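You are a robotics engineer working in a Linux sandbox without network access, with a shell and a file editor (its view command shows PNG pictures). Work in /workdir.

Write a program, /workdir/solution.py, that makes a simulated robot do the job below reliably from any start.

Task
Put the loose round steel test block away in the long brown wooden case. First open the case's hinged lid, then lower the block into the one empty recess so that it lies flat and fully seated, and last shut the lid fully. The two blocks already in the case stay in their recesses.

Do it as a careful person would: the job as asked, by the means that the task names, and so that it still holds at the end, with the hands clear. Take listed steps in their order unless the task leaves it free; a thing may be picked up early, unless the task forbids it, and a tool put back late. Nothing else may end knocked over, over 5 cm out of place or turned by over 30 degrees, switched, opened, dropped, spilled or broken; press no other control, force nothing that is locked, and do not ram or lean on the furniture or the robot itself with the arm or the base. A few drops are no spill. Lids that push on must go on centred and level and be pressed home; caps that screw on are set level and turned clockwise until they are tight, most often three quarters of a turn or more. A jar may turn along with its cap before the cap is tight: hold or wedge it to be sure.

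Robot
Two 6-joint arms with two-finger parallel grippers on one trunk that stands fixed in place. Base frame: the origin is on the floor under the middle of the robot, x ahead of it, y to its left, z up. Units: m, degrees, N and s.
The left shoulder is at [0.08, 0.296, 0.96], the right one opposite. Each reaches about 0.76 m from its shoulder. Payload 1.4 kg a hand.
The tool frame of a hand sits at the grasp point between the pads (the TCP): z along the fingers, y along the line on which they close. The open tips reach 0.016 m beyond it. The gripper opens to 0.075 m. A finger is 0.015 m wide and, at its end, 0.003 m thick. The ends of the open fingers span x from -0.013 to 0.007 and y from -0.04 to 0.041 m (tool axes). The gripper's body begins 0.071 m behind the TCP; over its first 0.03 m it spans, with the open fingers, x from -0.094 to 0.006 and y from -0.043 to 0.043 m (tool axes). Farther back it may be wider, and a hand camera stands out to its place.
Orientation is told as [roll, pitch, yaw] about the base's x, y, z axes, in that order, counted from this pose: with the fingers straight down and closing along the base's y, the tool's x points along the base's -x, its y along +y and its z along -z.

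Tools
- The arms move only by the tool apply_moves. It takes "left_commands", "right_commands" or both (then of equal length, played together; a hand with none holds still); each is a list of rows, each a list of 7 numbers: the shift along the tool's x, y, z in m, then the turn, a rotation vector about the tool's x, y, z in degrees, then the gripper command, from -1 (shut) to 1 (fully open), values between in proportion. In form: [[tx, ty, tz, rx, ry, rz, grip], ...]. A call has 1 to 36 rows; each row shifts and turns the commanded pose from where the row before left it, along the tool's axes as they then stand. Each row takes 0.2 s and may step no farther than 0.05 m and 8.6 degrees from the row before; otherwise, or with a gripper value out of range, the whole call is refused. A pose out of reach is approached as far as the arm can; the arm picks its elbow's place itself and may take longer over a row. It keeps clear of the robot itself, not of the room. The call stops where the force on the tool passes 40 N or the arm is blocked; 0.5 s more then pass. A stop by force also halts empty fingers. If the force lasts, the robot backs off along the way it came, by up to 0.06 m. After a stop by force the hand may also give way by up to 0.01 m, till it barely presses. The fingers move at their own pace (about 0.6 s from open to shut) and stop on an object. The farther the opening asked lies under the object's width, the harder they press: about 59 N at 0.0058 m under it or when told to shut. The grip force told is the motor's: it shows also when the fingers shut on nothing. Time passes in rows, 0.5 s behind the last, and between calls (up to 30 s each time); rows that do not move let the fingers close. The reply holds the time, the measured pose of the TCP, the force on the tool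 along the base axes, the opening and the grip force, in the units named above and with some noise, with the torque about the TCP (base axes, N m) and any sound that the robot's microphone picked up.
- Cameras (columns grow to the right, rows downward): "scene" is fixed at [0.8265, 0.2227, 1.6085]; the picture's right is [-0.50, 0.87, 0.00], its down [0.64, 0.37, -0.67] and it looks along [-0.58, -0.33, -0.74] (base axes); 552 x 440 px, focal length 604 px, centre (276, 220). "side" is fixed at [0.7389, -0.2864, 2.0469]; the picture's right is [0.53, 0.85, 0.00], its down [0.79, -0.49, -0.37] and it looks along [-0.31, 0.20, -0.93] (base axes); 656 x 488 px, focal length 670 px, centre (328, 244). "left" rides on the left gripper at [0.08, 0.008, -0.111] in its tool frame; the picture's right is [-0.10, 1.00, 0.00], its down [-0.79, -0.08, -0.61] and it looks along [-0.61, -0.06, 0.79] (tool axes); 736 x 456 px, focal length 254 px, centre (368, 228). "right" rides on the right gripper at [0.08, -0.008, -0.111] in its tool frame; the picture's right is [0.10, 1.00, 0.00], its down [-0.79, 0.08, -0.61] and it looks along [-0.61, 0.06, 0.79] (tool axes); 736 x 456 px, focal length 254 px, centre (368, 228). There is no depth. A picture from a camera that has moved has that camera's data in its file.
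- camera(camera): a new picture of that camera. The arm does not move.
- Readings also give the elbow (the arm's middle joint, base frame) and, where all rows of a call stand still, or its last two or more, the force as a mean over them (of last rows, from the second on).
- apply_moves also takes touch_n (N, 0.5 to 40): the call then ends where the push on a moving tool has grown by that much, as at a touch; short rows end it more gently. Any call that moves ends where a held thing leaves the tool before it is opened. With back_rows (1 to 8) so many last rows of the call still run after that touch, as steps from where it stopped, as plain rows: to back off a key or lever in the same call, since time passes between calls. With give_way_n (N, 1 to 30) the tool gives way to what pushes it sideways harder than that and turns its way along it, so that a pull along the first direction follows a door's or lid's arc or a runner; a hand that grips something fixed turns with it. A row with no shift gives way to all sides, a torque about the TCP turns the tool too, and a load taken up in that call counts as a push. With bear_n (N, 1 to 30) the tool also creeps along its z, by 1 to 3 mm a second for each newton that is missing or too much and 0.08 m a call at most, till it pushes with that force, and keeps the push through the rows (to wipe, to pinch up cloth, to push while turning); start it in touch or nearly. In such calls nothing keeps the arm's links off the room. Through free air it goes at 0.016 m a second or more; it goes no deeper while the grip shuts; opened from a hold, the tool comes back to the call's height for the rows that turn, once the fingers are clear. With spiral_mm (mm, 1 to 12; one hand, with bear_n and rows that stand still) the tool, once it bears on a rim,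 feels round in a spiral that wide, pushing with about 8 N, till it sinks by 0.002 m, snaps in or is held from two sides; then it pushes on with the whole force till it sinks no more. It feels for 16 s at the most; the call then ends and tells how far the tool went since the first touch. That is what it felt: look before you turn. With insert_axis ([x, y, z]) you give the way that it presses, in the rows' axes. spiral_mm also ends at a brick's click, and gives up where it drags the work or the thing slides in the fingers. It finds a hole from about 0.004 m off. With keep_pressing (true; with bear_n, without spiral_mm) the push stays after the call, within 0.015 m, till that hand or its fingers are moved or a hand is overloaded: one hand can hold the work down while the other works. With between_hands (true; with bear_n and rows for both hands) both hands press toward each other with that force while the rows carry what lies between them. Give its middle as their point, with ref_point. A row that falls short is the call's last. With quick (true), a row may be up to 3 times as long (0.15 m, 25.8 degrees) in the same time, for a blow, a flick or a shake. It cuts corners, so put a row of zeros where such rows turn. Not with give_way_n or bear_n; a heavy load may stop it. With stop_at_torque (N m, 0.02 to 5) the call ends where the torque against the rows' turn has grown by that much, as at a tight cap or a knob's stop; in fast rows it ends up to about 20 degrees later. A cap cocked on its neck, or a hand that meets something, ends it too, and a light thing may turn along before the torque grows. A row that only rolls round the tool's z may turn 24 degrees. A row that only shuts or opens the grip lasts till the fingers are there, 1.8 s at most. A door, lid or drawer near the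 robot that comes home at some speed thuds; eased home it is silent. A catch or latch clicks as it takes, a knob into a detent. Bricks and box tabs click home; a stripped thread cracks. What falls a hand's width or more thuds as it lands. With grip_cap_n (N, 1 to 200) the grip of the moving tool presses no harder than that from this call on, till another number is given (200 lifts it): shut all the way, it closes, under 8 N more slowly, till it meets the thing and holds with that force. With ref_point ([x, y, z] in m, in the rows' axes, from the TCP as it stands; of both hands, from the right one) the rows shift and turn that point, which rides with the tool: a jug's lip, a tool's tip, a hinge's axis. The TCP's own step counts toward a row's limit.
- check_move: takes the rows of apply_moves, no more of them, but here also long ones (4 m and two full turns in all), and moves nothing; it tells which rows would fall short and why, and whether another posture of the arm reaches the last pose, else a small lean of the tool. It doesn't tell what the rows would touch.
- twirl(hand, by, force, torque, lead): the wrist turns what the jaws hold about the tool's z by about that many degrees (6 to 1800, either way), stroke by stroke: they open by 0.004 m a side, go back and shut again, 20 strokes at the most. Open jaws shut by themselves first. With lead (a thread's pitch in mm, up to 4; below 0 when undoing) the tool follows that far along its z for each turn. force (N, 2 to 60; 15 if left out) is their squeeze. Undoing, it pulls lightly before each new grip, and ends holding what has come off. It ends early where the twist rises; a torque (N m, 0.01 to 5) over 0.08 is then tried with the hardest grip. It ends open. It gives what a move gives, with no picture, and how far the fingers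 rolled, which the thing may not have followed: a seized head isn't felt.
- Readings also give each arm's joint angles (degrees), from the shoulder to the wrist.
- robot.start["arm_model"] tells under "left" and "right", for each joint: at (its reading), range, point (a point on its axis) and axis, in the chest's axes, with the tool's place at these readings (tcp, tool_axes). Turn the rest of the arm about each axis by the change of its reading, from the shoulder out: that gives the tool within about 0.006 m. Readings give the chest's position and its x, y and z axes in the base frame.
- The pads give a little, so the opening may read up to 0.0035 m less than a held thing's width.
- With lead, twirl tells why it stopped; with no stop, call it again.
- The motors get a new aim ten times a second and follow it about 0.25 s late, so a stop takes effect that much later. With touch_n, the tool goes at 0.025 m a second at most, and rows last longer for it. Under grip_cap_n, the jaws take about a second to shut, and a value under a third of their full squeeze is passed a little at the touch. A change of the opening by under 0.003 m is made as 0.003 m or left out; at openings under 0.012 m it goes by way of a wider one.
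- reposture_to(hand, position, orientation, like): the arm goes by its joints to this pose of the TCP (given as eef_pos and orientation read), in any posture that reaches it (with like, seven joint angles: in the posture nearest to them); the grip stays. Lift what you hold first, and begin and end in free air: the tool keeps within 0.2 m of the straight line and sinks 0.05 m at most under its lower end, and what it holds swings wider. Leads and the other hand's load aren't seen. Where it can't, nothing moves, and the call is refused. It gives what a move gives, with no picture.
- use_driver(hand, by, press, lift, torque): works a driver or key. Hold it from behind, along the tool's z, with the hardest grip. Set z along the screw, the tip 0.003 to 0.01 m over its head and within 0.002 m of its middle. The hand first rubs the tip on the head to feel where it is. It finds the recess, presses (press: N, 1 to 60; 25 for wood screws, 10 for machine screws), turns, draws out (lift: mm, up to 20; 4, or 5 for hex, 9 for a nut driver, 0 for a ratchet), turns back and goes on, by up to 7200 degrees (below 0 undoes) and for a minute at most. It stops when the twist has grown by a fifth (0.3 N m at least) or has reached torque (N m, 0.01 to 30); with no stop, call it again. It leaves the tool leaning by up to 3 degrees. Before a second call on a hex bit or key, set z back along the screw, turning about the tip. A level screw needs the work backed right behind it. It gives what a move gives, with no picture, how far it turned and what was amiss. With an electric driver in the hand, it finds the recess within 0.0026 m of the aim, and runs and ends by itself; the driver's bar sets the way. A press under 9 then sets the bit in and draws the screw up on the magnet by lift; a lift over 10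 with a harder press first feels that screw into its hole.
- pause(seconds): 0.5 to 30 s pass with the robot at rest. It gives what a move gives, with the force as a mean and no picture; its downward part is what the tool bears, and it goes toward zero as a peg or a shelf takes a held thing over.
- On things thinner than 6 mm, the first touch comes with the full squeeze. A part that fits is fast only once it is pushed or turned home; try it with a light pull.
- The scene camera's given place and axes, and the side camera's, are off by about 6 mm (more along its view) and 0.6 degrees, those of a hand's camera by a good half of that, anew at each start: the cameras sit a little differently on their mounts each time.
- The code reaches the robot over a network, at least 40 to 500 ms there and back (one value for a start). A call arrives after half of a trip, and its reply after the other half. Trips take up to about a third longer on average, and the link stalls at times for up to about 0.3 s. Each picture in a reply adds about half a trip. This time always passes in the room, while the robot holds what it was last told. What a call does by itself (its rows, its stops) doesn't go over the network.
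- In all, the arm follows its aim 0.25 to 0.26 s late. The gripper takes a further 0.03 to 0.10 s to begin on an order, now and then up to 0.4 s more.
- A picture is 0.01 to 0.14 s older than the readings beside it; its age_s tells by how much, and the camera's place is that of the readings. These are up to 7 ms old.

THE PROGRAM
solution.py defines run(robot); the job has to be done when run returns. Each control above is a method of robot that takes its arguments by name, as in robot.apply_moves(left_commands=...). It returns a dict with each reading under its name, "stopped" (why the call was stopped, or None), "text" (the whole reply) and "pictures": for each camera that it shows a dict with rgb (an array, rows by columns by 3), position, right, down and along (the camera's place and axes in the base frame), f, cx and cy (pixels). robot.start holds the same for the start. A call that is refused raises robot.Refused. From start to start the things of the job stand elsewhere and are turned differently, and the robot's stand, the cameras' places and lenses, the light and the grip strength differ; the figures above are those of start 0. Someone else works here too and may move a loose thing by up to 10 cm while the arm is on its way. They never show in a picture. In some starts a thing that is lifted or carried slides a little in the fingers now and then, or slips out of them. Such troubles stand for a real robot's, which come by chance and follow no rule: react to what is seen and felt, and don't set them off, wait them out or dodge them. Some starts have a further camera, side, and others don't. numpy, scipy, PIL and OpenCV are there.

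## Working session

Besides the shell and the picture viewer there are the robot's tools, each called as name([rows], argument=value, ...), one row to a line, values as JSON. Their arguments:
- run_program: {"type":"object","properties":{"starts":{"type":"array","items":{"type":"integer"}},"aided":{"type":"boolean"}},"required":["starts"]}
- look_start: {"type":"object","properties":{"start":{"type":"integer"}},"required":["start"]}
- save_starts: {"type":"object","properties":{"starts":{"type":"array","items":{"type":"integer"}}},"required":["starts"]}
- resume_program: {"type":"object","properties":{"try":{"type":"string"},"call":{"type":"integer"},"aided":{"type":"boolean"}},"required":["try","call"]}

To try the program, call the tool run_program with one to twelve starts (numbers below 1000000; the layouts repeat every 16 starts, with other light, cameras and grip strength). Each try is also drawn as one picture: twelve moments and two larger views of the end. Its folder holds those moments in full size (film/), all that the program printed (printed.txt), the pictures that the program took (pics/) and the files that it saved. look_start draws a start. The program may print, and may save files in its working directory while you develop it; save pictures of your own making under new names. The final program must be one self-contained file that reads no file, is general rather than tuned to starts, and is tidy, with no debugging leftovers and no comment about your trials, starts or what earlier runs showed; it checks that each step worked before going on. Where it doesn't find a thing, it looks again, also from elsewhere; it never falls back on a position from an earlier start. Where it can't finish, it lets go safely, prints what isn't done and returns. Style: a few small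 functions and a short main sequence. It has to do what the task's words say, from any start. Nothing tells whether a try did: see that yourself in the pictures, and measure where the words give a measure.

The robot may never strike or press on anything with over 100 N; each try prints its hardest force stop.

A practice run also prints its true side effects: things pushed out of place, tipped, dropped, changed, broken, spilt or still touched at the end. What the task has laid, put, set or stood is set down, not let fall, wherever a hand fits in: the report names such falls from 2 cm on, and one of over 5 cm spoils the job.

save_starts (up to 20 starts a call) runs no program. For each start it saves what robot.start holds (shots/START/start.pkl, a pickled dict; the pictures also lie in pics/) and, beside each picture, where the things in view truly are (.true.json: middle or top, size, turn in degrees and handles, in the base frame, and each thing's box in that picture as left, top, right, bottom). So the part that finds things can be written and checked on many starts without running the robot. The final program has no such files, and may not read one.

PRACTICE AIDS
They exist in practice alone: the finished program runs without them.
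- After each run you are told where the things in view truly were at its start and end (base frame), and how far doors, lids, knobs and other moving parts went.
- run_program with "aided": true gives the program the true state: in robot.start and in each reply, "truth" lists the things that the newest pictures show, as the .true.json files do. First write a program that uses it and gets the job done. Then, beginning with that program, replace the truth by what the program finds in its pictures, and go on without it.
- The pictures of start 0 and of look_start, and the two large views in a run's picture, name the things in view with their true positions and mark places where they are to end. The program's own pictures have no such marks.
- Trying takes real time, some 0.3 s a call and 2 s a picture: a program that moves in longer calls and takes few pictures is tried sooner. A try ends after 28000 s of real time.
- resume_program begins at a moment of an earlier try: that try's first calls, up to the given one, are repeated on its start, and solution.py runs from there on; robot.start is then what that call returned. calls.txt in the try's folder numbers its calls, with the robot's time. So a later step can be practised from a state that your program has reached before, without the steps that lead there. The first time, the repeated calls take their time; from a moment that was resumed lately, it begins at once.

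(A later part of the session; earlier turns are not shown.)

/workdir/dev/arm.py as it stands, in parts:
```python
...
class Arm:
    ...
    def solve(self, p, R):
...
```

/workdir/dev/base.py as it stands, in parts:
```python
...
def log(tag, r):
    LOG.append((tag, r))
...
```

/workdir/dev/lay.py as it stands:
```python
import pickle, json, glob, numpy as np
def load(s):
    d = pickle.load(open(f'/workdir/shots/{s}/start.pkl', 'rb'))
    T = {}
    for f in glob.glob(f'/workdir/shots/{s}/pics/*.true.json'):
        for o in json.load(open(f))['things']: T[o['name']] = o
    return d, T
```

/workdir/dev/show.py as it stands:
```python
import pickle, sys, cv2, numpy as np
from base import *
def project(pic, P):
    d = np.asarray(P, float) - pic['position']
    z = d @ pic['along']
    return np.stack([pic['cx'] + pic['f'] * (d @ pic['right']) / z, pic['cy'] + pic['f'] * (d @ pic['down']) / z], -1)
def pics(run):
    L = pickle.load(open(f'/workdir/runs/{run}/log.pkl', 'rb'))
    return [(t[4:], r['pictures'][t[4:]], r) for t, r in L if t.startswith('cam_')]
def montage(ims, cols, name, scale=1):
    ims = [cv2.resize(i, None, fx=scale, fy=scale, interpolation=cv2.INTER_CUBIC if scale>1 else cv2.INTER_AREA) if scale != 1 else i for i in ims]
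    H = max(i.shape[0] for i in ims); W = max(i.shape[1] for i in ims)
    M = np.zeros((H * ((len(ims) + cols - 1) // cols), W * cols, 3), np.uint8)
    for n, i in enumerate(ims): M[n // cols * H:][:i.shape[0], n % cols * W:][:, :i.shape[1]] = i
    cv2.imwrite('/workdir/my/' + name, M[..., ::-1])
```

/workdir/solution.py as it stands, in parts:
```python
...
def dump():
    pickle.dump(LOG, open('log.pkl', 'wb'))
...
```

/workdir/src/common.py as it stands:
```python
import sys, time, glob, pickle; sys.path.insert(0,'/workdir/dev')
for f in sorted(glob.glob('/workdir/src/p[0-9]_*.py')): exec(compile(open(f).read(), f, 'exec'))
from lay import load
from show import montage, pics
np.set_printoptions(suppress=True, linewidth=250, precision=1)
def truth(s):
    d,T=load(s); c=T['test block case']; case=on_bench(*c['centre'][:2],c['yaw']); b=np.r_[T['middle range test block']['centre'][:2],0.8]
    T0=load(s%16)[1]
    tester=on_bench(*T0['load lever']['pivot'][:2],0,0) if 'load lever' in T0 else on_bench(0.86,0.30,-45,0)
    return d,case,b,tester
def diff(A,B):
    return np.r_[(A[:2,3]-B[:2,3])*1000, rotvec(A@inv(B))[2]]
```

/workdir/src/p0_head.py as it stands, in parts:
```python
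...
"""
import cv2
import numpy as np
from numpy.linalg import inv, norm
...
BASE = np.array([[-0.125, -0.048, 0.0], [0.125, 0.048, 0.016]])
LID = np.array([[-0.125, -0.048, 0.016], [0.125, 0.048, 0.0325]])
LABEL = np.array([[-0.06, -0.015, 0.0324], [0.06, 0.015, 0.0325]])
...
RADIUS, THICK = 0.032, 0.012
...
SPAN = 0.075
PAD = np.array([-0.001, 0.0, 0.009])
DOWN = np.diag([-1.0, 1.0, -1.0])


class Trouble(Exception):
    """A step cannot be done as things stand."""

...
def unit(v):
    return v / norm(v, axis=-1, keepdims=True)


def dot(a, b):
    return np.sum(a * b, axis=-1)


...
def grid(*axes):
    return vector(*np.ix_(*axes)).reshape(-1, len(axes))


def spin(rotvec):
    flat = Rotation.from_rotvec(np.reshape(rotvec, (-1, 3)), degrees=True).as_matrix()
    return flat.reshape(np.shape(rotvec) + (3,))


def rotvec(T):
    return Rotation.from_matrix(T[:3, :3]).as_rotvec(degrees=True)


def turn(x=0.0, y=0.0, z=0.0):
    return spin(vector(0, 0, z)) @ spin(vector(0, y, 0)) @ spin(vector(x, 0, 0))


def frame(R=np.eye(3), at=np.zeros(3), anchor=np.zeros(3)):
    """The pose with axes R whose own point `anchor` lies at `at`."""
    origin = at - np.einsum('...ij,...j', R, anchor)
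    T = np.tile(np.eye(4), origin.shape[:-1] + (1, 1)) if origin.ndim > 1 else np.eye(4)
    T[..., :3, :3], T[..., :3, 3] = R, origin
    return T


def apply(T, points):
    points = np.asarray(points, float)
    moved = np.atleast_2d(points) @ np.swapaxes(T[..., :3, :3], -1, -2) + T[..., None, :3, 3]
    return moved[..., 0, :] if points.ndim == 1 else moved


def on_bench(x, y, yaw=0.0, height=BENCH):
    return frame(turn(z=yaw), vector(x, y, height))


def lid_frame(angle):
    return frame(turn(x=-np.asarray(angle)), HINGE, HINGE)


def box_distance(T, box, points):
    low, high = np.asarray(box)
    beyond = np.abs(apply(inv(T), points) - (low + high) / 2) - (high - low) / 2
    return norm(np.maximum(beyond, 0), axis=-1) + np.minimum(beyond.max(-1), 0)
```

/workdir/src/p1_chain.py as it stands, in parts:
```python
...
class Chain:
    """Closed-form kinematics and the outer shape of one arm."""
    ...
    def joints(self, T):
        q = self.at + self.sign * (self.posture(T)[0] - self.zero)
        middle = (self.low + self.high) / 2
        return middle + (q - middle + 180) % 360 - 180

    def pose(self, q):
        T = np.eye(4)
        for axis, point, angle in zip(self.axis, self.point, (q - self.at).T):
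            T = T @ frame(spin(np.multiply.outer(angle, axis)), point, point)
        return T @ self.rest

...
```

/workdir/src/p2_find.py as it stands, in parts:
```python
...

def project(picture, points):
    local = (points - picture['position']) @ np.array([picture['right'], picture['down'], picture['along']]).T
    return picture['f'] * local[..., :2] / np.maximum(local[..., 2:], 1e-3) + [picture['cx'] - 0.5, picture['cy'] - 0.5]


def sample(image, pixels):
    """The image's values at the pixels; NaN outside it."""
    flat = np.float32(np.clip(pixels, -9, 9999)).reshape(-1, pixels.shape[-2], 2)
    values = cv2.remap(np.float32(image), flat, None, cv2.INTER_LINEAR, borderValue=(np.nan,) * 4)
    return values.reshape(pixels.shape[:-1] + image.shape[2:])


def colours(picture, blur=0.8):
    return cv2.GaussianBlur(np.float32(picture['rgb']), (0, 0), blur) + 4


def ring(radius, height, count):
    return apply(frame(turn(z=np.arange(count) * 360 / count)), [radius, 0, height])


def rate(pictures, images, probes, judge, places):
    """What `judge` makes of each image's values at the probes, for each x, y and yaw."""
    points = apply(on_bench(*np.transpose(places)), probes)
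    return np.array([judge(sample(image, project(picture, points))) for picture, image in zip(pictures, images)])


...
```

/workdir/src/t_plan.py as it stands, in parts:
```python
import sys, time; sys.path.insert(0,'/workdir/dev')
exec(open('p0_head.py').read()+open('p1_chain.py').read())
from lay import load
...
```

View /workdir/my/a.png

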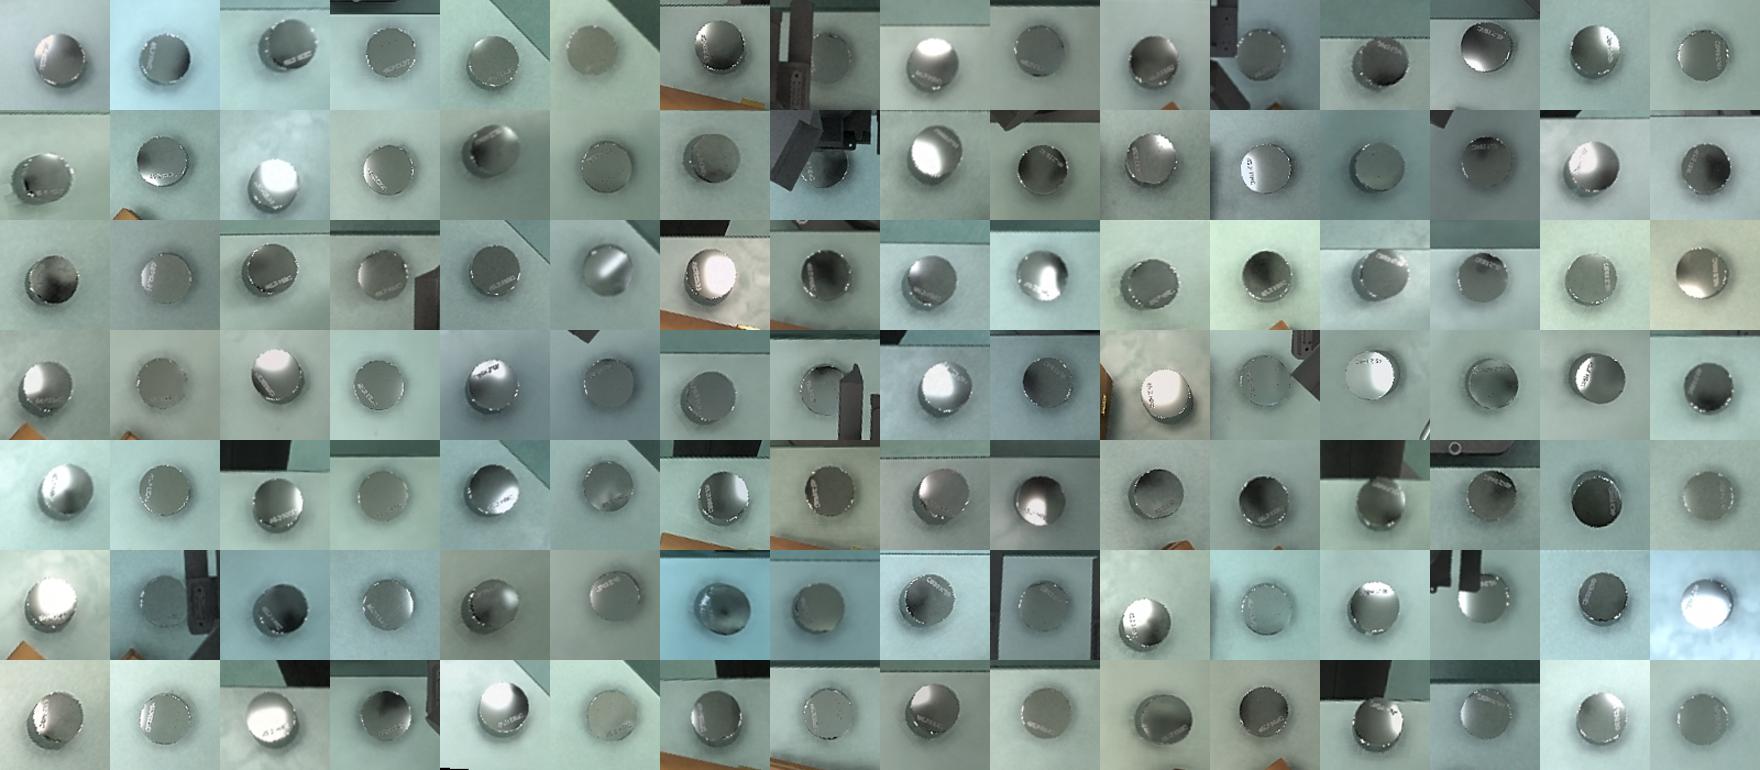

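```bash
cd /workdir/src && cat > t_block.py <<'EOF'
exec(open('common.py').read())
def variants(values):
    inner, outer = np.split(values, 2, -2)
    bench=np.median(outer,-2,keepdims=True)
    grey=lambda v: v[...,0]-v[...,1]
    m=lambda v,cap: np.nan_to_num(np.clip(v/cap,0,1)).mean(-1)
    gi,go=grey(inner-bench),grey(outer-bench); li,lo=np.abs(inner-bench)[...,1],np.abs(outer-bench)[...,1]
    return np.array([m(gi,.06)-m(np.abs(go),.1), m(gi,.06)-m(np.abs(go),.1)/2-m(lo,.5)/2, m(gi+li*0.15,.08)-m(np.abs(go)+lo*0.15,.12), m(gi+li*0.1,.08)-m(np.abs(go)+lo*0.1,.08),m(gi+np.minimum(li,.2)*0.2,.08)-m(np.abs(go)+lo*0.1,.1)])
res=[]
for s in range(56):
    d,case,b,tester=truth(s)
    for cam in ('scene','side'):
        pic=d['pictures'][cam]
        pl=grid(np.arange(0.25,0.8,0.005),np.arange(-0.45,0.35,0.005),[0])
        pts=apply(on_bench(*pl.T),[0,0,0.0]); loc=apply(inv(tester),pts)
        pl=pl[(loc[:,0]>-0.21)&(loc[:,1]<0.0)&(loc[:,1]>-0.67)&(box_distance(case,BASE,pts)>0.02)]
        probes = np.r_[ring(0.026, 0.011, 16),ring(0.017, 0.011, 10),ring(0.008, 0.011, 6), ring(0.043, 0.005, 32)]
        V=variants(sample(np.log(colours(pic,1.2)),project(pic,apply(on_bench(*pl.T),probes))))
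        near=norm(pl[:,:2]-b[:2],axis=1)<0.05
        res.append((s,cam=='side',*V[:,near].max(1),*V[:,~near].max(1),*pl[~near][V[-1,~near].argmax(),:2]))
res=np.array(res); np.set_printoptions(precision=2)
n=(res.shape[1]-4)//2
print('true pct',np.percentile(res[:,2:2+n],[0,2,5,10,50],axis=0)); print('false pct',np.percentile(res[:,2+n:-2],[50,90,100],axis=0))
print(res[((res[:,2:2+n]-res[:,2+n:-2])<0.15)[:,-1]][:15])
EOF
python3 t_block.py
```

```text
true pct [[0.06 0.03 0.28 0.1  0.23]
 [0.14 0.09 0.36 0.23 0.34]
 [0.22 0.16 0.5  0.33 0.41]
 [0.32 0.27 0.62 0.46 0.52]
 [0.59 0.56 0.81 0.68 0.73]]
false pct [[0.52 0.54 0.51 0.42 0.47]
 [0.62 0.63 0.6  0.53 0.57]
 [0.69 0.72 0.71 0.65 0.63]]
[[ 1.    0.    0.6   0.6   0.82  0.6   0.53  0.5   0.58  0.56  0.49  0.52  0.68 -0.26]
 [ 3.    1.    0.33  0.42  0.31  0.2   0.23  0.52  0.58  0.58  0.51  0.53  0.61 -0.33]
 [ 4.    1.    0.07  0.03  0.58  0.32  0.4   0.58  0.62  0.55  0.48  0.52  0.6  -0.18]
 [ 6.    1.    0.63  0.58  0.71  0.64  0.65  0.47  0.41  0.62  0.55  0.54  0.61 -0.32]
 [ 7.    1.    0.32  0.31  0.87  0.66  0.65  0.58  0.51  0.58  0.51  0.55  0.61 -0.36]
 [ 9.    1.    0.4   0.29  0.81  0.57  0.61  0.58  0.46  0.57  0.52  0.53  0.65 -0.26]
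 [10.    0.    0.6   0.6   0.62  0.49  0.59  0.56  0.65  0.47  0.35  0.45  0.37  0.17]
 [11.    1.    0.37  0.35  0.46  0.41  0.43  0.55  0.51  0.63  0.58  0.58  0.4  -0.32]
 [13.    1.    0.62  0.53  0.65  0.47  0.63  0.64  0.68  0.63  0.59  0.63  0.28 -0.27]
 [21.    0.    0.22  0.12  0.85  0.62  0.53  0.47  0.52  0.6   0.53  0.54  0.67 -0.26]
 [22.    0.    0.51  0.48  0.73  0.46  0.5   0.54  0.56  0.44  0.29  0.45  0.38  0.2 ]
 [22.    1.    0.45  0.46  0.85  0.67  0.62  0.58  0.52  0.49  0.4   0.55  0.38 -0.19]
 [23.    0.    0.28  0.24  0.84  0.58  0.58  0.54  0.63  0.44  0.37  0.43  0.33 -0.39]
 [27.    1.    0.44  0.37  0.52  0.42  0.52  0.55  0.57  0.61  0.53  0.58  0.64 -0.27]
 [29.    0.    0.55  0.47  0.59  0.5   0.63  0.51  0.46  0.66  0.59  0.58  0.66 -0.26]]
```

```bash
cd /workdir/src && python3 - <<'EOF'
s=open('t_block.py').read()
a=s.index('def variants'); b=s.index('res=[]')
s=s[:a]+'''def variants(values):
    v=values.reshape(len(values),4,-1,3)
    d=v-np.median(v[:,3],1)[:,None,None]
    grey,lum=d[...,0]-d[...,1],np.abs(d[...,1])
    out=[]
    for k,cap,ocap in ((.15,.06,.15),(.25,.06,.25),(.25,.08,.2),(.4,.08,.3),(.3,.05,.25)):
        e=np.clip((grey+k*lum)[:,:3]/cap,0,1).min(1); o=np.clip((np.abs(grey)+k*lum)[:,3]/ocap,0,1)
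        out.append(np.nan_to_num(e*(1-o)).mean(-1))
    return np.array(out)
'''+s[b:]
s=s.replace("np.r_[ring(0.026, 0.011, 16),ring(0.017, 0.011, 10),ring(0.008, 0.011, 6), ring(0.043, 0.005, 32)]","np.r_[ring(0.027, 0.01, 20),ring(0.02, 0.01, 20),ring(0.012, 0.01, 20), ring(0.043, 0.005, 20)]")
open('t_block.py','w').write(s)
EOF
python3 t_block.py
```

```text
true pct [[0.4  0.56 0.48 0.56 0.56]
 [0.46 0.62 0.52 0.64 0.66]
 [0.64 0.78 0.66 0.76 0.78]
 [0.71 0.83 0.75 0.81 0.82]
 [0.86 0.92 0.88 0.91 0.92]]
false pct [[0.57 0.68 0.57 0.65 0.7 ]
 [0.67 0.77 0.68 0.74 0.78]
 [0.75 0.84 0.74 0.84 0.85]]
[[ 3.    1.    0.4   0.59  0.48  0.62  0.64  0.73  0.77  0.71  0.72  0.75  0.44 -0.25]
 [ 6.    1.    0.76  0.84  0.77  0.81  0.82  0.61  0.72  0.63  0.68  0.7   0.71 -0.3 ]
 [ 9.    0.    0.81  0.84  0.75  0.78  0.83  0.61  0.73  0.58  0.67  0.73  0.37  0.24]
 [10.    0.    0.71  0.81  0.74  0.83  0.83  0.57  0.69  0.57  0.65  0.7   0.37  0.17]
 [11.    1.    0.46  0.56  0.5   0.56  0.56  0.58  0.7   0.57  0.67  0.7   0.33  0.05]
 [13.    1.    0.76  0.87  0.77  0.83  0.87  0.67  0.78  0.69  0.78  0.81  0.31 -0.37]
 [17.    0.    0.85  0.9   0.87  0.88  0.88  0.58  0.7   0.54  0.65  0.75  0.33  0.22]
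 [17.    1.    0.9   0.92  0.9   0.92  0.92  0.64  0.8   0.68  0.79  0.82  0.46 -0.32]
 [19.    0.    0.8   0.84  0.78  0.81  0.84  0.57  0.7   0.56  0.66  0.7   0.34  0.11]
 [19.    1.    0.92  0.95  0.93  0.94  0.94  0.65  0.82  0.74  0.8   0.8   0.72 -0.32]
 [20.    1.    0.92  0.94  0.93  0.94  0.94  0.62  0.72  0.61  0.74  0.8   0.34 -0.28]
 [24.    0.    0.78  0.84  0.79  0.81  0.83  0.59  0.67  0.6   0.65  0.68  0.35  0.24]
 [26.    0.    0.73  0.8   0.74  0.78  0.78  0.66  0.76  0.64  0.73  0.78  0.39  0.17]
 [26.    1.    0.87  0.92  0.89  0.92  0.91  0.58  0.75  0.6   0.74  0.78  0.34  0.04]
 [27.    1.    0.59  0.69  0.62  0.7   0.71  0.71  0.79  0.69  0.74  0.76  0.47 -0.2 ]]
```

```bash
cd /workdir/src && python3 - <<'EOF'
s=open('p0_head.py').read()
s=s.replace("import cv2\n","from collections import namedtuple\n\nimport cv2\n")
open('p0_head.py','w').write(s)
s=open('p2_find.py').read()
a=s.index("def project("); b=s.index("def sample(")
s=s[:a]+'''View = namedtuple('View', 'rgb pose focal centre')


def view_of(picture):
    axes = np.array([picture['right'], picture['down'], picture['along']]).T
    return View(np.float32(picture['rgb']), frame(axes, np.array(picture['position'])), picture['f'],
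                np.array([picture['cx'], picture['cy']]) - 0.5)


def project(view, points):
    local = apply(inv(view.pose), points)
    return view.focal * local[..., :2] / np.maximum(local[..., 2:], 1e-3) + view.centre


'''+s[b:]
head,tail=s.split("def sample(")
tail=tail.replace("np.float32(picture['rgb'])","view.rgb").replace("pictures","views").replace("(picture","(view").replace("for picture","for view")
open('p2_find.py','w').write(head+"def sample("+tail)
EOF
cat > p3_fit.py <<'EOF'

# ---------------------------------------------------------------- fitting outlines

def rounded(box, bevel):
    directions = unit(np.delete(grid(*[[-1, 0, 1]] * 3), 13, 0))
    return (grid(*(box + [[bevel], [-bevel]]).T)[:, None] + bevel * directions).reshape(-1, 3)


def finger_parts(opening, sections, margin=0.0):
    """Both fingers between the given cross-sections (z, front edge's x, thickness)."""
    return [np.concatenate([grid([front - margin, 0.006 + margin], [-margin, thick + margin], [z + margin])
                            for z, front, thick in sections]) * [1, side, 1] + [0, side * opening / 2, 0]
            for side in (-1, 1)]


def outline(eye, parts, screens=()):
    """Place, direction and outward normal of points on the outline of convex parts."""
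    cones, edges = [], []
    for corners in [*parts, *screens]:
        hull = ConvexHull(np.r_[[eye], corners])
        sides = (hull.simplices == 0).any(1)
        cones.append(hull.equations[sides])
        ends = hull.points[np.sort(hull.simplices[sides])[:, 1:]] if len(cones) <= len(parts) else []
        for (a, b), plane in zip(ends, cones[-1]):
            count = round(norm(unit(a - eye) - unit(b - eye)) / 0.012)
            edges += [(a + (b - a) * (i + 0.5) / count, unit(b - a), plane[:3]) for i in range(count)]
    edges = np.reshape(edges, (-1, 3, 3))
    for planes in cones:
        edges = edges[(edges[:, 0] @ planes[:, :3].T + planes[:, 3]).max(1) > -1e-6]
    return edges


def case_outline(eye, screens, angle):
    lid = lid_frame(angle)
    edges = outline(eye, [rounded(BASE, 0.0025), apply(lid, rounded(LID, 0.0025))], screens)
    if apply(inv(lid), eye)[2] > LID[1, 2] + 0.03:
        edges = np.r_[edges, outline(eye, [apply(lid, grid(*LABEL.T))], screens) * [[1], [1], [-1]]]
    return edges


def block_outline(eye, screens):
    top = ring(RADIUS - 0.0005, THICK - 0.0005, 32)
    return np.r_[outline(eye, [top], screens), outline(eye, [np.r_[top, ring(RADIUS, 0.0005, 32)]], screens)]


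def woodiness(view):
    red, green, _ = colours(view).transpose(2, 0, 1)
    return (red - green) / 8


def edge_strength(inside, outside, image):
    step = np.nan_to_num(inside - outside)
    return step if image.ndim == 2 else norm(step, axis=-1)


def fit(view, image, shape, guess, slack, screens=(), reach=36):
    """Moves a shape from the guessed pose till its outline lies on the image's edges.

    `slack` says how far the guess may be off, in shift and in turn about the camera's line of sight.
    Returns the pose and the share of the outline in view that was found."""
    pivot = apply(view.pose, [0, 0, 0.14])

    def nudged(change):
        return frame(spin(change[3:]), pivot + change[:3], pivot) @ guess

    def edges_at(T):
        edges = shape(apply(inv(T), view.pose[:3, 3]), [apply(inv(T), part) for part in screens])
        pixels, along, out = (project(view, apply(T, edges[:, 0] + 1e-3 * d)) for d in (0, edges[:, 1], edges[:, 2]))
        normals = unit(along - pixels + 1e-9)[:, ::-1] * [1, -1]
        normals *= np.sign(dot(normals, out - pixels))[:, None]
        seen = ((pixels > 3) & (pixels < np.array(image.shape[1::-1]) - 4)).all(1)
        return edges[seen, 0], pixels[seen], normals[seen]

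    points, pixels, normals = edges_at(guess)
    if len(points) < 20:
        return guess, 0.0
    shifts = grid(*[np.arange(-reach, reach + 1, 2)] * 2)[:, None]
    support = edge_strength(*(sample(image, pixels + shifts + d * normals) for d in (-2.5, 2.5)), image)
    shift = shifts[np.clip(support, -2, 2.5).sum(1).argmax(), 0]
    change = np.r_[view.pose[:3, :2] @ shift / view.focal * norm(apply(guess, points) - view.pose[:3, 3], axis=1).mean(), 0, 0, 0]
    slack = np.repeat(slack, 3)
    for width in (12, 9, 7, 5, 4, 3, 3):
        points, pixels, normals = edges_at(nudged(change))
        if len(points) < 20:
            return guess, 0.0
        steps = np.arange(-width, width + 0.1, 0.5)
        strength = edge_strength(*(sample(image, pixels[:, None] + (steps[:, None] + d) * normals[:, None]) for d in (-1, 1)), image)
        best = (strength * np.exp(-0.5 * (steps / width) ** 2)).argmax(1)[:, None]
        peak = np.take_along_axis(strength, best, 1)
        crest = np.maximum(strength - 0.6 * peak, 1e-9) * (np.abs(steps - steps[best]) <= 2)
        found = dot(pixels, normals) + crest @ steps / crest.sum(1)
        for _ in range(3):
            now, *nearby = (dot(project(view, apply(nudged(change + d), points)), normals) for d in (0, *np.diag(slack) / 100))
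            J = (nearby - now) * 100
            weight = (peak[:, 0] > 1) / (1 + (5 * (found - now) / width) ** 2) ** 2 / (0.6 * width) ** 2
            change = change + slack * np.linalg.solve(J * weight @ J.T + np.eye(6), J * weight @ (found - now) - change / slack)
    return nudged(change), np.mean((peak[:, 0] > 1) & (np.abs(found - now) < 1.3))

EOF
cat >> common.py <<'EOF'
def readpose(r,side): return frame(turn(*r[side+'_orientation'])@DOWN, np.array(r[side+'_eef_pos']))
def overlay(view,shape,T,screens=(),k=2,col=(255,0,0),im=None):
    if im is None: im=cv2.resize(np.uint8(view.rgb),None,fx=k,fy=k,interpolation=cv2.INTER_CUBIC)
    E=shape(apply(inv(T),view.pose[:3,3]),[apply(inv(T),p) for p in screens])
    for p in (project(view,apply(T,E[:,0]))+0.5)*k:
        if np.abs(p).max()<5000: cv2.circle(im,tuple(np.int32(p)),1,col,-1)
    return im
EOF
cat > t_fing.py <<'EOF'
exec(open('common.py').read())
FINGER=[(0.016,-0.004,0.003),(-0.002,-0.022,0.006),(-0.024,-0.045,0.017),(-0.046,-0.094,0.031),(-0.06,-0.094,0.031)]
ims=[]
for s,side in ((0,'left'),(9,'left'),(1,'right'),(8,'right')):
    d=load(s)[0]; v=view_of(d['pictures'][side]); v=v._replace(pose=inv(readpose(d,side))@v.pose); w=d[side+'_grip_width']
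    shape=lambda eye,sc: outline(eye,finger_parts(w,FINGER[:2]),finger_parts(w,FINGER[1:],0.0003))
    T,q=fit(v,-np.log(colours(v)[...,0])/0.15,shape,np.eye(4),(0.005,0.01),reach=14)
    print(T[:3,3]*1000,q)
    im=overlay(v,shape,T,k=3)
    im=overlay(v,lambda e,sc: outline(e,sum([finger_parts(w,FINGER[i:i+2]) for i in range(4)],[])),T,k=3,col=(0,255,0),im=im)
    ims.append(im[500:1200,500:1700])
montage(ims,2,'a.png',0.8)
EOF
python3 t_fing.py
```

```text
[ 2.8  0.1 -3.4] 1.0
[-6.2  2.1  3. ] 0.98
[-1.1 -1.8 -3.3] 1.0
[ 1.1 -4.2 -0.2] 0.5
```

View /workdir/my/a.png

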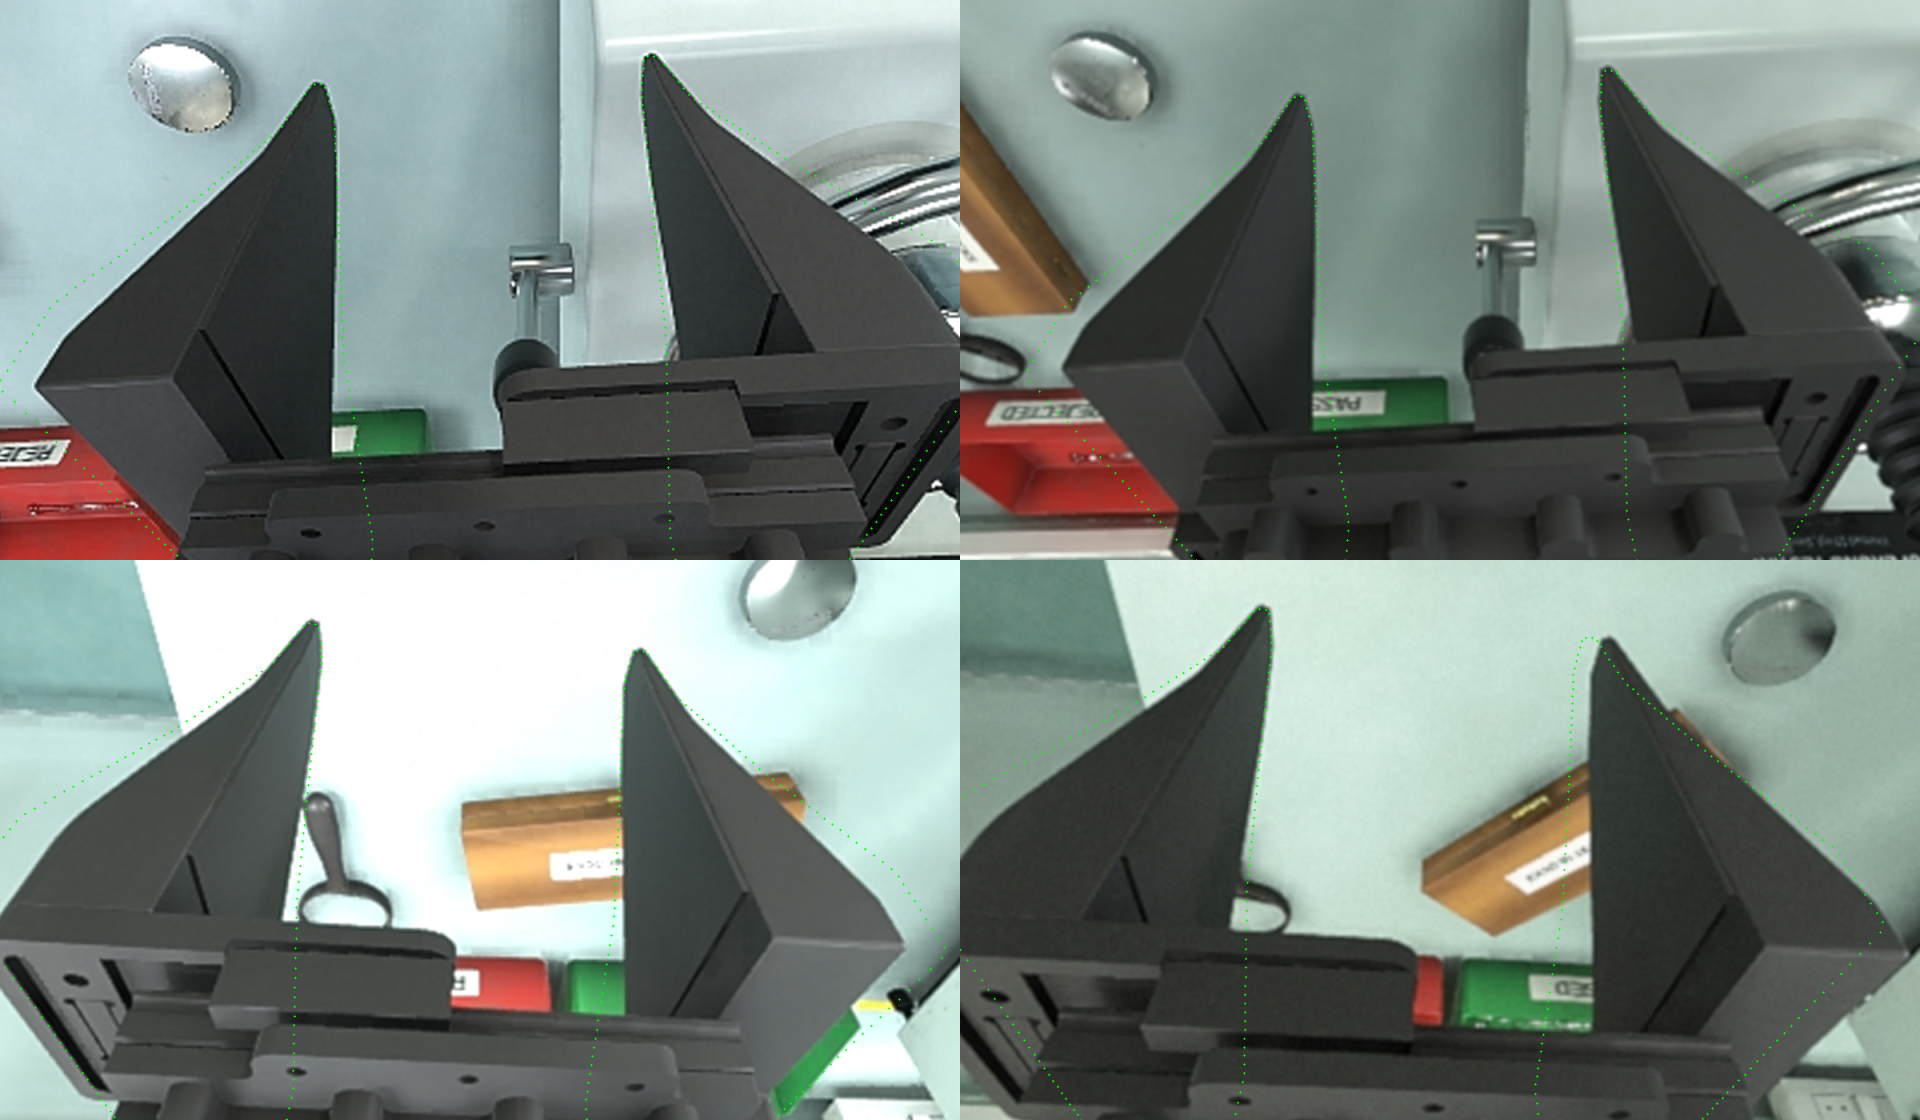

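```bash
cd /workdir/src && python3 - <<'EOF'
s=open('p3_fit.py').read()
a=s.index("    shifts = grid(*[np.arange(-reach"); b=s.index("    slack = np.repeat")
s=s[:a]+'''    sideways = np.linspace(-2.5, 2.5, 27) * slack[0]
    shifts = grid(sideways, sideways, sideways[1::4]) @ view.pose[:3, :3].T
    pixels = project(view, apply(guess, points) + shifts[:, None])
    support = edge_strength(*(sample(image, pixels + d * normals) for d in (-3, 3)), image)
    change = np.r_[shifts[np.clip(support, -2, 2.5).sum(1).argmax()], 0, 0, 0]
'''+s[b:]
s=s.replace(", screens=(), reach=36):",", screens=()):")
open('p3_fit.py','w').write(s)
EOF
cat > t_fing.py <<'EOF'
exec(open('common.py').read())
np.set_printoptions(precision=2)
def mount(v,w,FINGER):
    shape=lambda eye,sc: outline(eye,finger_parts(w,FINGER[:2]),finger_parts(w,FINGER[1:],0.0003))
    T,q=fit(v,-np.log(colours(v)[...,0])/0.15,shape,np.eye(4),(0.005,0.3))
    return np.r_[(apply(T,PAD)-PAD)@np.array([[.86,0,.5],[0,1,0],[-.5,0,.86]]).T*1000,q]
FINGER=[(0.016,-0.004,0.003),(-0.002,-0.022,0.006),(-0.046,-0.07,0.027),(-0.06,-0.094,0.027)]
if __name__=='__main__':
  out=[]
  for s in range(56):
    for side in ('left','right'):
      d=load(s)[0]; v=view_of(d['pictures'][side]); v=v._replace(pose=inv(readpose(d,side))@v.pose)
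      out.append(mount(v,d[side+'_grip_width'],FINGER))
  out=np.array(out); g=out[out[:,3]>0.8]; print(len(g),g.mean(0),g.std(0),np.abs(g).max(0)); print(np.sort(out[:,3])[:30])
  for run in ('008_start1','008_start8','005_start7'):
    o=[]
    for name,p,r in pics(run):
      if name!='right': continue
      rd=r['reading']; v=view_of(p); v=v._replace(pose=inv(readpose(rd,name))@v.pose)
      o.append(np.r_[rd['right_grip_width']*1000,mount(v,rd['right_grip_width'],FINGER)])
    print(run); print(np.array(o).T)
EOF
python3 t_fing.py
```

```text
105 [-0.99 -0.16 -1.46  0.98] [2.09 2.07 3.36 0.03] [ 5.59  4.83 10.28  1.  ]
[0.23 0.36 0.4  0.49 0.55 0.62 0.67 0.85 0.87 0.9  0.92 0.93 0.93 0.93 0.93 0.94 0.94 0.94 0.94 0.96 0.96 0.96 0.96 0.96 0.96 0.96 0.96 0.98 0.98 0.98]
008_start1
[[74.9  74.9  74.9  74.9  74.9  74.9  74.9  74.9  74.9  74.9  74.9  74.9  74.9  74.9  74.9  74.9 ]
 [-2.13 -1.92 -1.83 -1.89 -2.08 -1.72 -1.62 -1.98 -2.13 -1.98 -1.97 -1.22 -2.18 -1.96 -1.51 -2.45]
 [-1.48 -1.53 -1.84 -1.58 -1.81 -1.61 -1.17 -2.06 -2.39 -2.65 -1.85 -2.05 -1.85 -1.84 -1.47 -1.23]
 [-2.1  -1.86 -1.94 -1.78 -1.82 -1.72 -1.54 -1.64  1.76  2.29 -1.48  0.31 -1.99 -2.08 -1.4  -2.14]
 [ 0.96  0.98  0.98  0.96  0.74  0.7   0.72  0.7   0.64  0.63  0.7   0.74  0.96  1.    0.89  0.94]]
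008_start8
[[75.   75.   75.   75.   75.   75.   75.   75.   75.   75.   75.   75.   75.   75.   75.   75.  ]
 [-0.35  0.88  0.73  0.33  0.89  0.52  0.99  1.11  1.14  0.9   2.3   0.89  0.77  0.8   0.89  0.77]
 [-2.61 -2.63 -2.73 -2.13  0.95  0.95  0.45  0.89  0.37  0.9   1.05  0.98 -2.34 -2.29 -2.12 -0.08]
 [-8.73 -8.83 -9.17 -9.1   0.89 -0.25 -0.    0.57  0.41  0.89  2.26  1.02 -9.31 -9.18 -9.07 -1.77]
 [ 0.96  0.98  0.96  0.95  0.47  0.38  0.45  0.49  0.53  0.6   0.64  0.62  0.93  0.98  0.93  0.56]]
005_start7
[[48.9  29.9  29.9  29.9  29.9  29.9  29.9  52.8  74.6  74.6  74.6  74.6  74.6 ]
 [-1.62 -0.67 -1.73  0.97 -2.14 -2.07 -2.   -1.79 -1.88 -1.78 -1.42 -1.38 -2.08]
 [-0.36  0.16 -0.28 -0.1  -0.12 -0.46 -0.59 -0.3  -0.3  -0.62 -0.88 -1.54 -1.38]
 [-1.01  0.12 -0.23  0.06 -1.69 -0.72 -1.81 -2.45 -2.33 -2.43 -3.   -0.1  -3.11]
 [ 0.42  0.22  0.38  0.12  0.61  0.92  0.96  1.    0.96  0.87  1.    0.6   0.98]]
```

```bash
cd /workdir/src && python3 - <<'EOF'
s=open('p0_head.py').read()
s=s.replace("""DOWN = np.diag([-1.0, 1.0, -1.0])
""","""DOWN = np.diag([-1.0, 1.0, -1.0])
FINGER = [(0.0143, -0.004, 0.003), (-0.0035, -0.022, 0.006), (-0.046, -0.07, 0.027), (-0.06, -0.094, 0.027)]
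PALM = np.array([[-0.094, -0.045, -0.11], [0.01, 0.045, -0.05]])
PLAY = np.array([0.16, 0.78, 0.42, 0.38, 0.27, 0.25])  # half the dead band that friction gives each joint
""")
open('p0_head.py','w').write(s)
EOF
cat > p4_arm.py <<'EOF'

class Arm(Chain):
    """One arm and its camera. Poses are true ones: what the camera shows corrects the motors' readings."""

    def __init__(self, robot, side):
        super().__init__(robot.start, side)
        self.robot, self.side, self.grip = robot, side, 1.0
        self.note(robot.start)
        self.aim, self.way = self.read, np.zeros(6)
        self.shift, self.twist = np.zeros(3), np.eye(3)
        view = view_of(robot.start['pictures'][side])
        self.lens, self.lens_errors = inv(self.read) @ view.pose, []
        self.calibrate(view)
        self.home = frame(DOWN, np.r_[self.point[0, :2] + [0.14, 0], 0.99])

    def note(self, reply):
        self.read = frame(turn(*reply[self.side + '_orientation']) @ DOWN, np.array(reply[self.side + '_eef_pos']))
        self.width = reply[self.side + '_grip_width']

    def tool(self):
        return frame(self.twist @ self.read[:3, :3], self.read[:3, 3] + self.shift)

    def joints_for(self, T):
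        return self.joints(frame(self.twist.T @ T[..., :3, :3], T[..., :3, 3] - self.shift))

    def send(self, rows, **options):
        for first in range(0, len(rows), 36):
            reply = self.robot.apply_moves(**{self.side + '_commands': rows[first:first + 36]}, **options)
            self.note(reply)
            if reply['stopped'] or 'out of reach' in reply['text']:
                self.aim, self.way = self.read, np.zeros(6)
                raise Trouble(f"the {self.side} arm stopped: {reply['stopped'] or 'out of reach'}")

    def drive(self, goals, stride):
        """Runs the joints through the goals, taking up a joint's dead band wherever it turns round."""
        q = self.joints(self.read)
        lag, aims = np.clip(self.joints(self.aim) - q, -3, 3), []
        for goal in goals:
            moves = np.abs(goal - q) > 0.08
            way = np.where(moves, np.sign(goal - q), self.way)
            lag, self.way = lag + PLAY * (way - self.way), way
            aims += [q + lag, np.where(moves, goal, q) + lag]
            q = aims[-1] - lag
        rows = []
        for aim in self.pose(np.clip(aims, self.low + 0.5, self.high - 0.5)):
            step = inv(self.aim) @ aim
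            count = int(np.ceil(max(norm(step[:3, 3]) / stride, norm(rotvec(step)) / 7) - 0.01))
            for i in range(count):
                part = rotvec(step) / count
                rows.append([*map(float, np.r_[spin(-i * part) @ step[:3, 3] / count, part]), self.grip])
            self.aim = aim if count else self.aim
        self.send(rows)

    def move(self, goal, within=0.0015):
        """A short straight move, repeated till the readings show the goal."""
        for _ in range(4):
            step = inv(self.tool()) @ goal
            if norm(apply(step, PAD) - PAD) < within and norm(rotvec(step)) < 1.5:
                break
            shares = np.linspace(0, 1, int(norm(step[:3, 3]) / 0.02) + 2)[1:, None]
            self.drive(self.joints_for(self.tool() @ frame(spin(shares * rotvec(step)), shares * step[:3, 3])), 0.012)

    def sweep(self, goal):
        """A move that is straight in the joints."""
        q = self.joints(self.read)
        self.drive(np.linspace(q, goal, int(np.abs(goal - q).max() / 4) + 2)[1:], 0.035)

    def open(self, opening, force=200):
        self.grip = 2 * opening / SPAN - 1
        self.send([[0, 0, 0, 0, 0, 0, self.grip]], grip_cap_n=force)

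    def calibrate(self, view):
        """Measures how the camera sits on its mount from where the fingertips show."""
        view = view._replace(pose=self.lens)
        tips, rest = finger_parts(self.width, FINGER[:2]), finger_parts(self.width, FINGER[1:], 0.0003)
        darkness = -np.log(colours(view)[..., 0]) / 0.15
        T, share = fit(view, darkness, lambda eye, _: outline(eye, tips, rest), np.eye(4), (0.005, 0.3))
        if share > 0.85:
            self.lens_errors.append(apply(T, PAD) - PAD)

    def look(self):
        view = view_of(self.robot.camera(camera=self.side)['pictures'][self.side])
        if self.grip > 0 and len(self.lens_errors) < 5:
            self.calibrate(view)
        error = np.median(self.lens_errors, 0) if self.lens_errors else np.zeros(3)
        return view._replace(pose=self.tool() @ frame(at=-error) @ self.lens)

    def screens(self):
        parts = [*finger_parts(self.width, FINGER[:2], 0.002), *finger_parts(self.width, FINGER[1:], 0.002), grid(*PALM.T)]
        return [apply(self.tool(), part) for part in parts]

    def correct(self, known, seen):
        """Corrects the readings so that a thing seen at one pose comes to lie at its known pose."""
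        tool = known @ inv(seen) @ self.tool()
        self.shift, self.twist = tool[:3, 3] - self.read[:3, 3], tool[:3, :3] @ self.read[:3, :3].T

EOF
cat > dbg.py <<'EOF'

import pickle
LOG = []
class Spy:
    def __init__(self, robot):
        self._r = robot; self.start = robot.start; self.Refused = robot.Refused; self.last = robot.start
        LOG.append(('start', robot.start))
    def __getattr__(self, name):
        def call(**k):
            r = getattr(self._r, name)(**k)
            if name == 'camera':
                r['reading'] = self.last; LOG.append(('cam_' + k['camera'], r))
            else:
                self.last = r; r['args'] = k; LOG.append((name, r))
                extra = [l for l in r['text'].split('\n') if not l.startswith(('time', 'left_', 'right_', 'chest')) and 'joints allow' not in l]
                if extra or r['stopped']: print('   !!', r['time'], r['stopped'], extra)
            return r
        return call
_run = run
def run(robot):
    np.set_printoptions(suppress=True, precision=1, linewidth=200)
    try: _run(Spy(robot))
    finally: pickle.dump(LOG, open('log.pkl', 'wb'))
EOF
cat > x_collect.py <<'EOF'
def run(robot):
    arms = [Arm(robot, s) for s in ('right', 'left')]
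    for a in arms:
        q, h = a.joints(a.read), a.joints(a.home)
        a.sweep(np.r_[q[0], h[1:5], q[5]]); a.sweep(h)
    print([(a.read[:3, 3] - a.home[:3, 3]) * 1000 for a in arms], h)
    for c in robot.start['pictures']: robot.camera(camera=c)
EOF
cat p[0-4]_*.py x_collect.py dbg.py > ../solution.py; python3 -c "
exec(open('common.py').read())
d=load(0)[0]; c=Chain(d,'left'); print(c.joints(frame(DOWN,np.array([.2,.3,.99]))))"
```

```text
[ -0.1 -19.3 118.3  81.   90.   -0. ]
```

run_program(starts=[3,11])

```text
start 3: the program ran to its end; ended at 14 s after 8 calls; force stops 0; side effects: none; picture: runs/011_start3/film.png
truly, at the start (base frame, m): block case lid middle [0.492, -0.015, 0.828], turned to -0.0 degrees (shut 0.0, open 105.0); middle range test block middle [0.36, -0.046, 0.806], turned 9.0 degrees; block case top [0.492, -0.015, 0.807], turned -103.0 degrees; load lever middle [0.466, 0.161, 0.942], turned to -0.0 degrees (shut 0.0, open 60.0); handwheel middle [0.424, 0.3, 1.009], turned to -0.0 degrees (shut -1350.0, open 1560.0); anvil middle [0.428, 0.3, 1.129], slid to -0.0 (shut -0.03, open 0.035); test block case middle [0.492, -0.015, 0.808], turned -103.0 degrees; load dial middle [0.45, 0.172, 1.41], turned to 60.0 degrees (shut -60.0, open 60.0)
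truly, at the end (base frame, m): block case lid middle [0.492, -0.015, 0.828], turned to -0.0 degrees (shut 0.0, open 105.0); middle range test block middle [0.36, -0.046, 0.806], turned 9.0 degrees; block case top [0.492, -0.015, 0.807], turned -103.0 degrees; handwheel middle [0.424, 0.3, 1.009], turned to -0.0 degrees (shut -1350.0, open 1560.0); anvil middle [0.428, 0.3, 1.129], slid to -0.0 (shut -0.03, open 0.035); load lever middle [0.466, 0.161, 0.942], turned to -0.0 degrees (shut 0.0, open 60.0); waste beaker middle [0.485, 0.604, 0.831], turned -140.0 degrees; test block case middle [0.492, -0.015, 0.808], turned -103.0 degrees
truly, parts that move: block case lid turns from 0 (shut) to 105 (open) degrees: -0 at the start, -0 to -0 on the way, -0 at the end; load lever turns from 0 (shut) to 60 (open) degrees: -0 at the start, -0 to -0 on the way, -0 at the end; handwheel turns from -1350 (shut) to 1560 (open) degrees: -0 at the start, -0 to -0 on the way, -0 at the end; anvil slides from -30 (shut) to 35 (open) mm: -0 at the start, -0 to -0 on the way, -0 at the end; load dial turns from -60 (shut) to 60 (open) degrees: 60 at the start, 60 to 60 on the way, 60 at the end
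[array([ 0.5, -0.4, -3.5]), array([ 0.4,  1.9, -3.8])] [  0.  -19.3 118.2  81.1  90.    0. ]

start 11: the program ran to its end; ended at 11 s after 8 calls; force stops 0; side effects: none; picture: runs/011_start11/film.png
truly, at the start (base frame, m): block case lid middle [0.555, 0.015, 0.828], turned to -0.0 degrees (shut 0.0, open 105.0); middle range test block middle [0.365, 0.116, 0.806], turned 15.0 degrees; block case top [0.555, 0.015, 0.807], turned -117.0 degrees; load lever middle [0.466, 0.261, 0.942], turned to -0.0 degrees (shut 0.0, open 60.0); handwheel middle [0.424, 0.4, 1.009], turned to -0.0 degrees (shut -1350.0, open 1560.0); anvil middle [0.428, 0.4, 1.129], slid to -0.0 (shut -0.03, open 0.035); magnifying glass middle [0.693, -0.27, 0.809], turned 5.0 degrees; test block case middle [0.555, 0.015, 0.808], turned -117.0 degrees; load dial middle [0.45, 0.272, 1.41], turned to 60.0 degrees (shut -60.0, open 60.0)
truly, at the end (base frame, m): block case lid middle [0.555, 0.015, 0.828], turned to -0.0 degrees (shut 0.0, open 105.0); middle range test block middle [0.365, 0.116, 0.806], turned 15.0 degrees; block case top [0.555, 0.015, 0.807], turned -117.0 degrees; handwheel middle [0.424, 0.4, 1.009], turned to -0.0 degrees (shut -1350.0, open 1560.0); load lever middle [0.466, 0.261, 0.942], turned to -0.0 degrees (shut 0.0, open 60.0); anvil middle [0.428, 0.4, 1.129], slid to -0.0 (shut -0.03, open 0.035)
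truly, parts that move: block case lid turns from 0 (shut) to 105 (open) degrees: -0 at the start, -0 to -0 on the way, -0 at the end; load lever turns from 0 (shut) to 60 (open) degrees: -0 at the start, -0 to -0 on the way, -0 at the end; handwheel turns from -1350 (shut) to 1560 (open) degrees: -0 at the start, -0 to -0 on the way, -0 at the end; anvil slides from -30 (shut) to 35 (open) mm: -0 at the start, -0 to -0 on the way, -0 at the end; load dial turns from -60 (shut) to 60 (open) degrees: 60 at the start, 60 to 60 on the way, 60 at the end
[array([-0.6,  0.4, -1.5]), array([-1.3, -0.9, -2.9])] [ -0.  -19.3 118.2  81.1  90.   -0. ]
```

```bash
cd /workdir/src && python3 -c "
exec(open('common.py').read())
ims=[p['rgb'] for r in ('011_start3','011_start11') for n,p,_ in pics(r)]
montage(ims,4,'a.png',0.62)"
```

```text
(no output)
```

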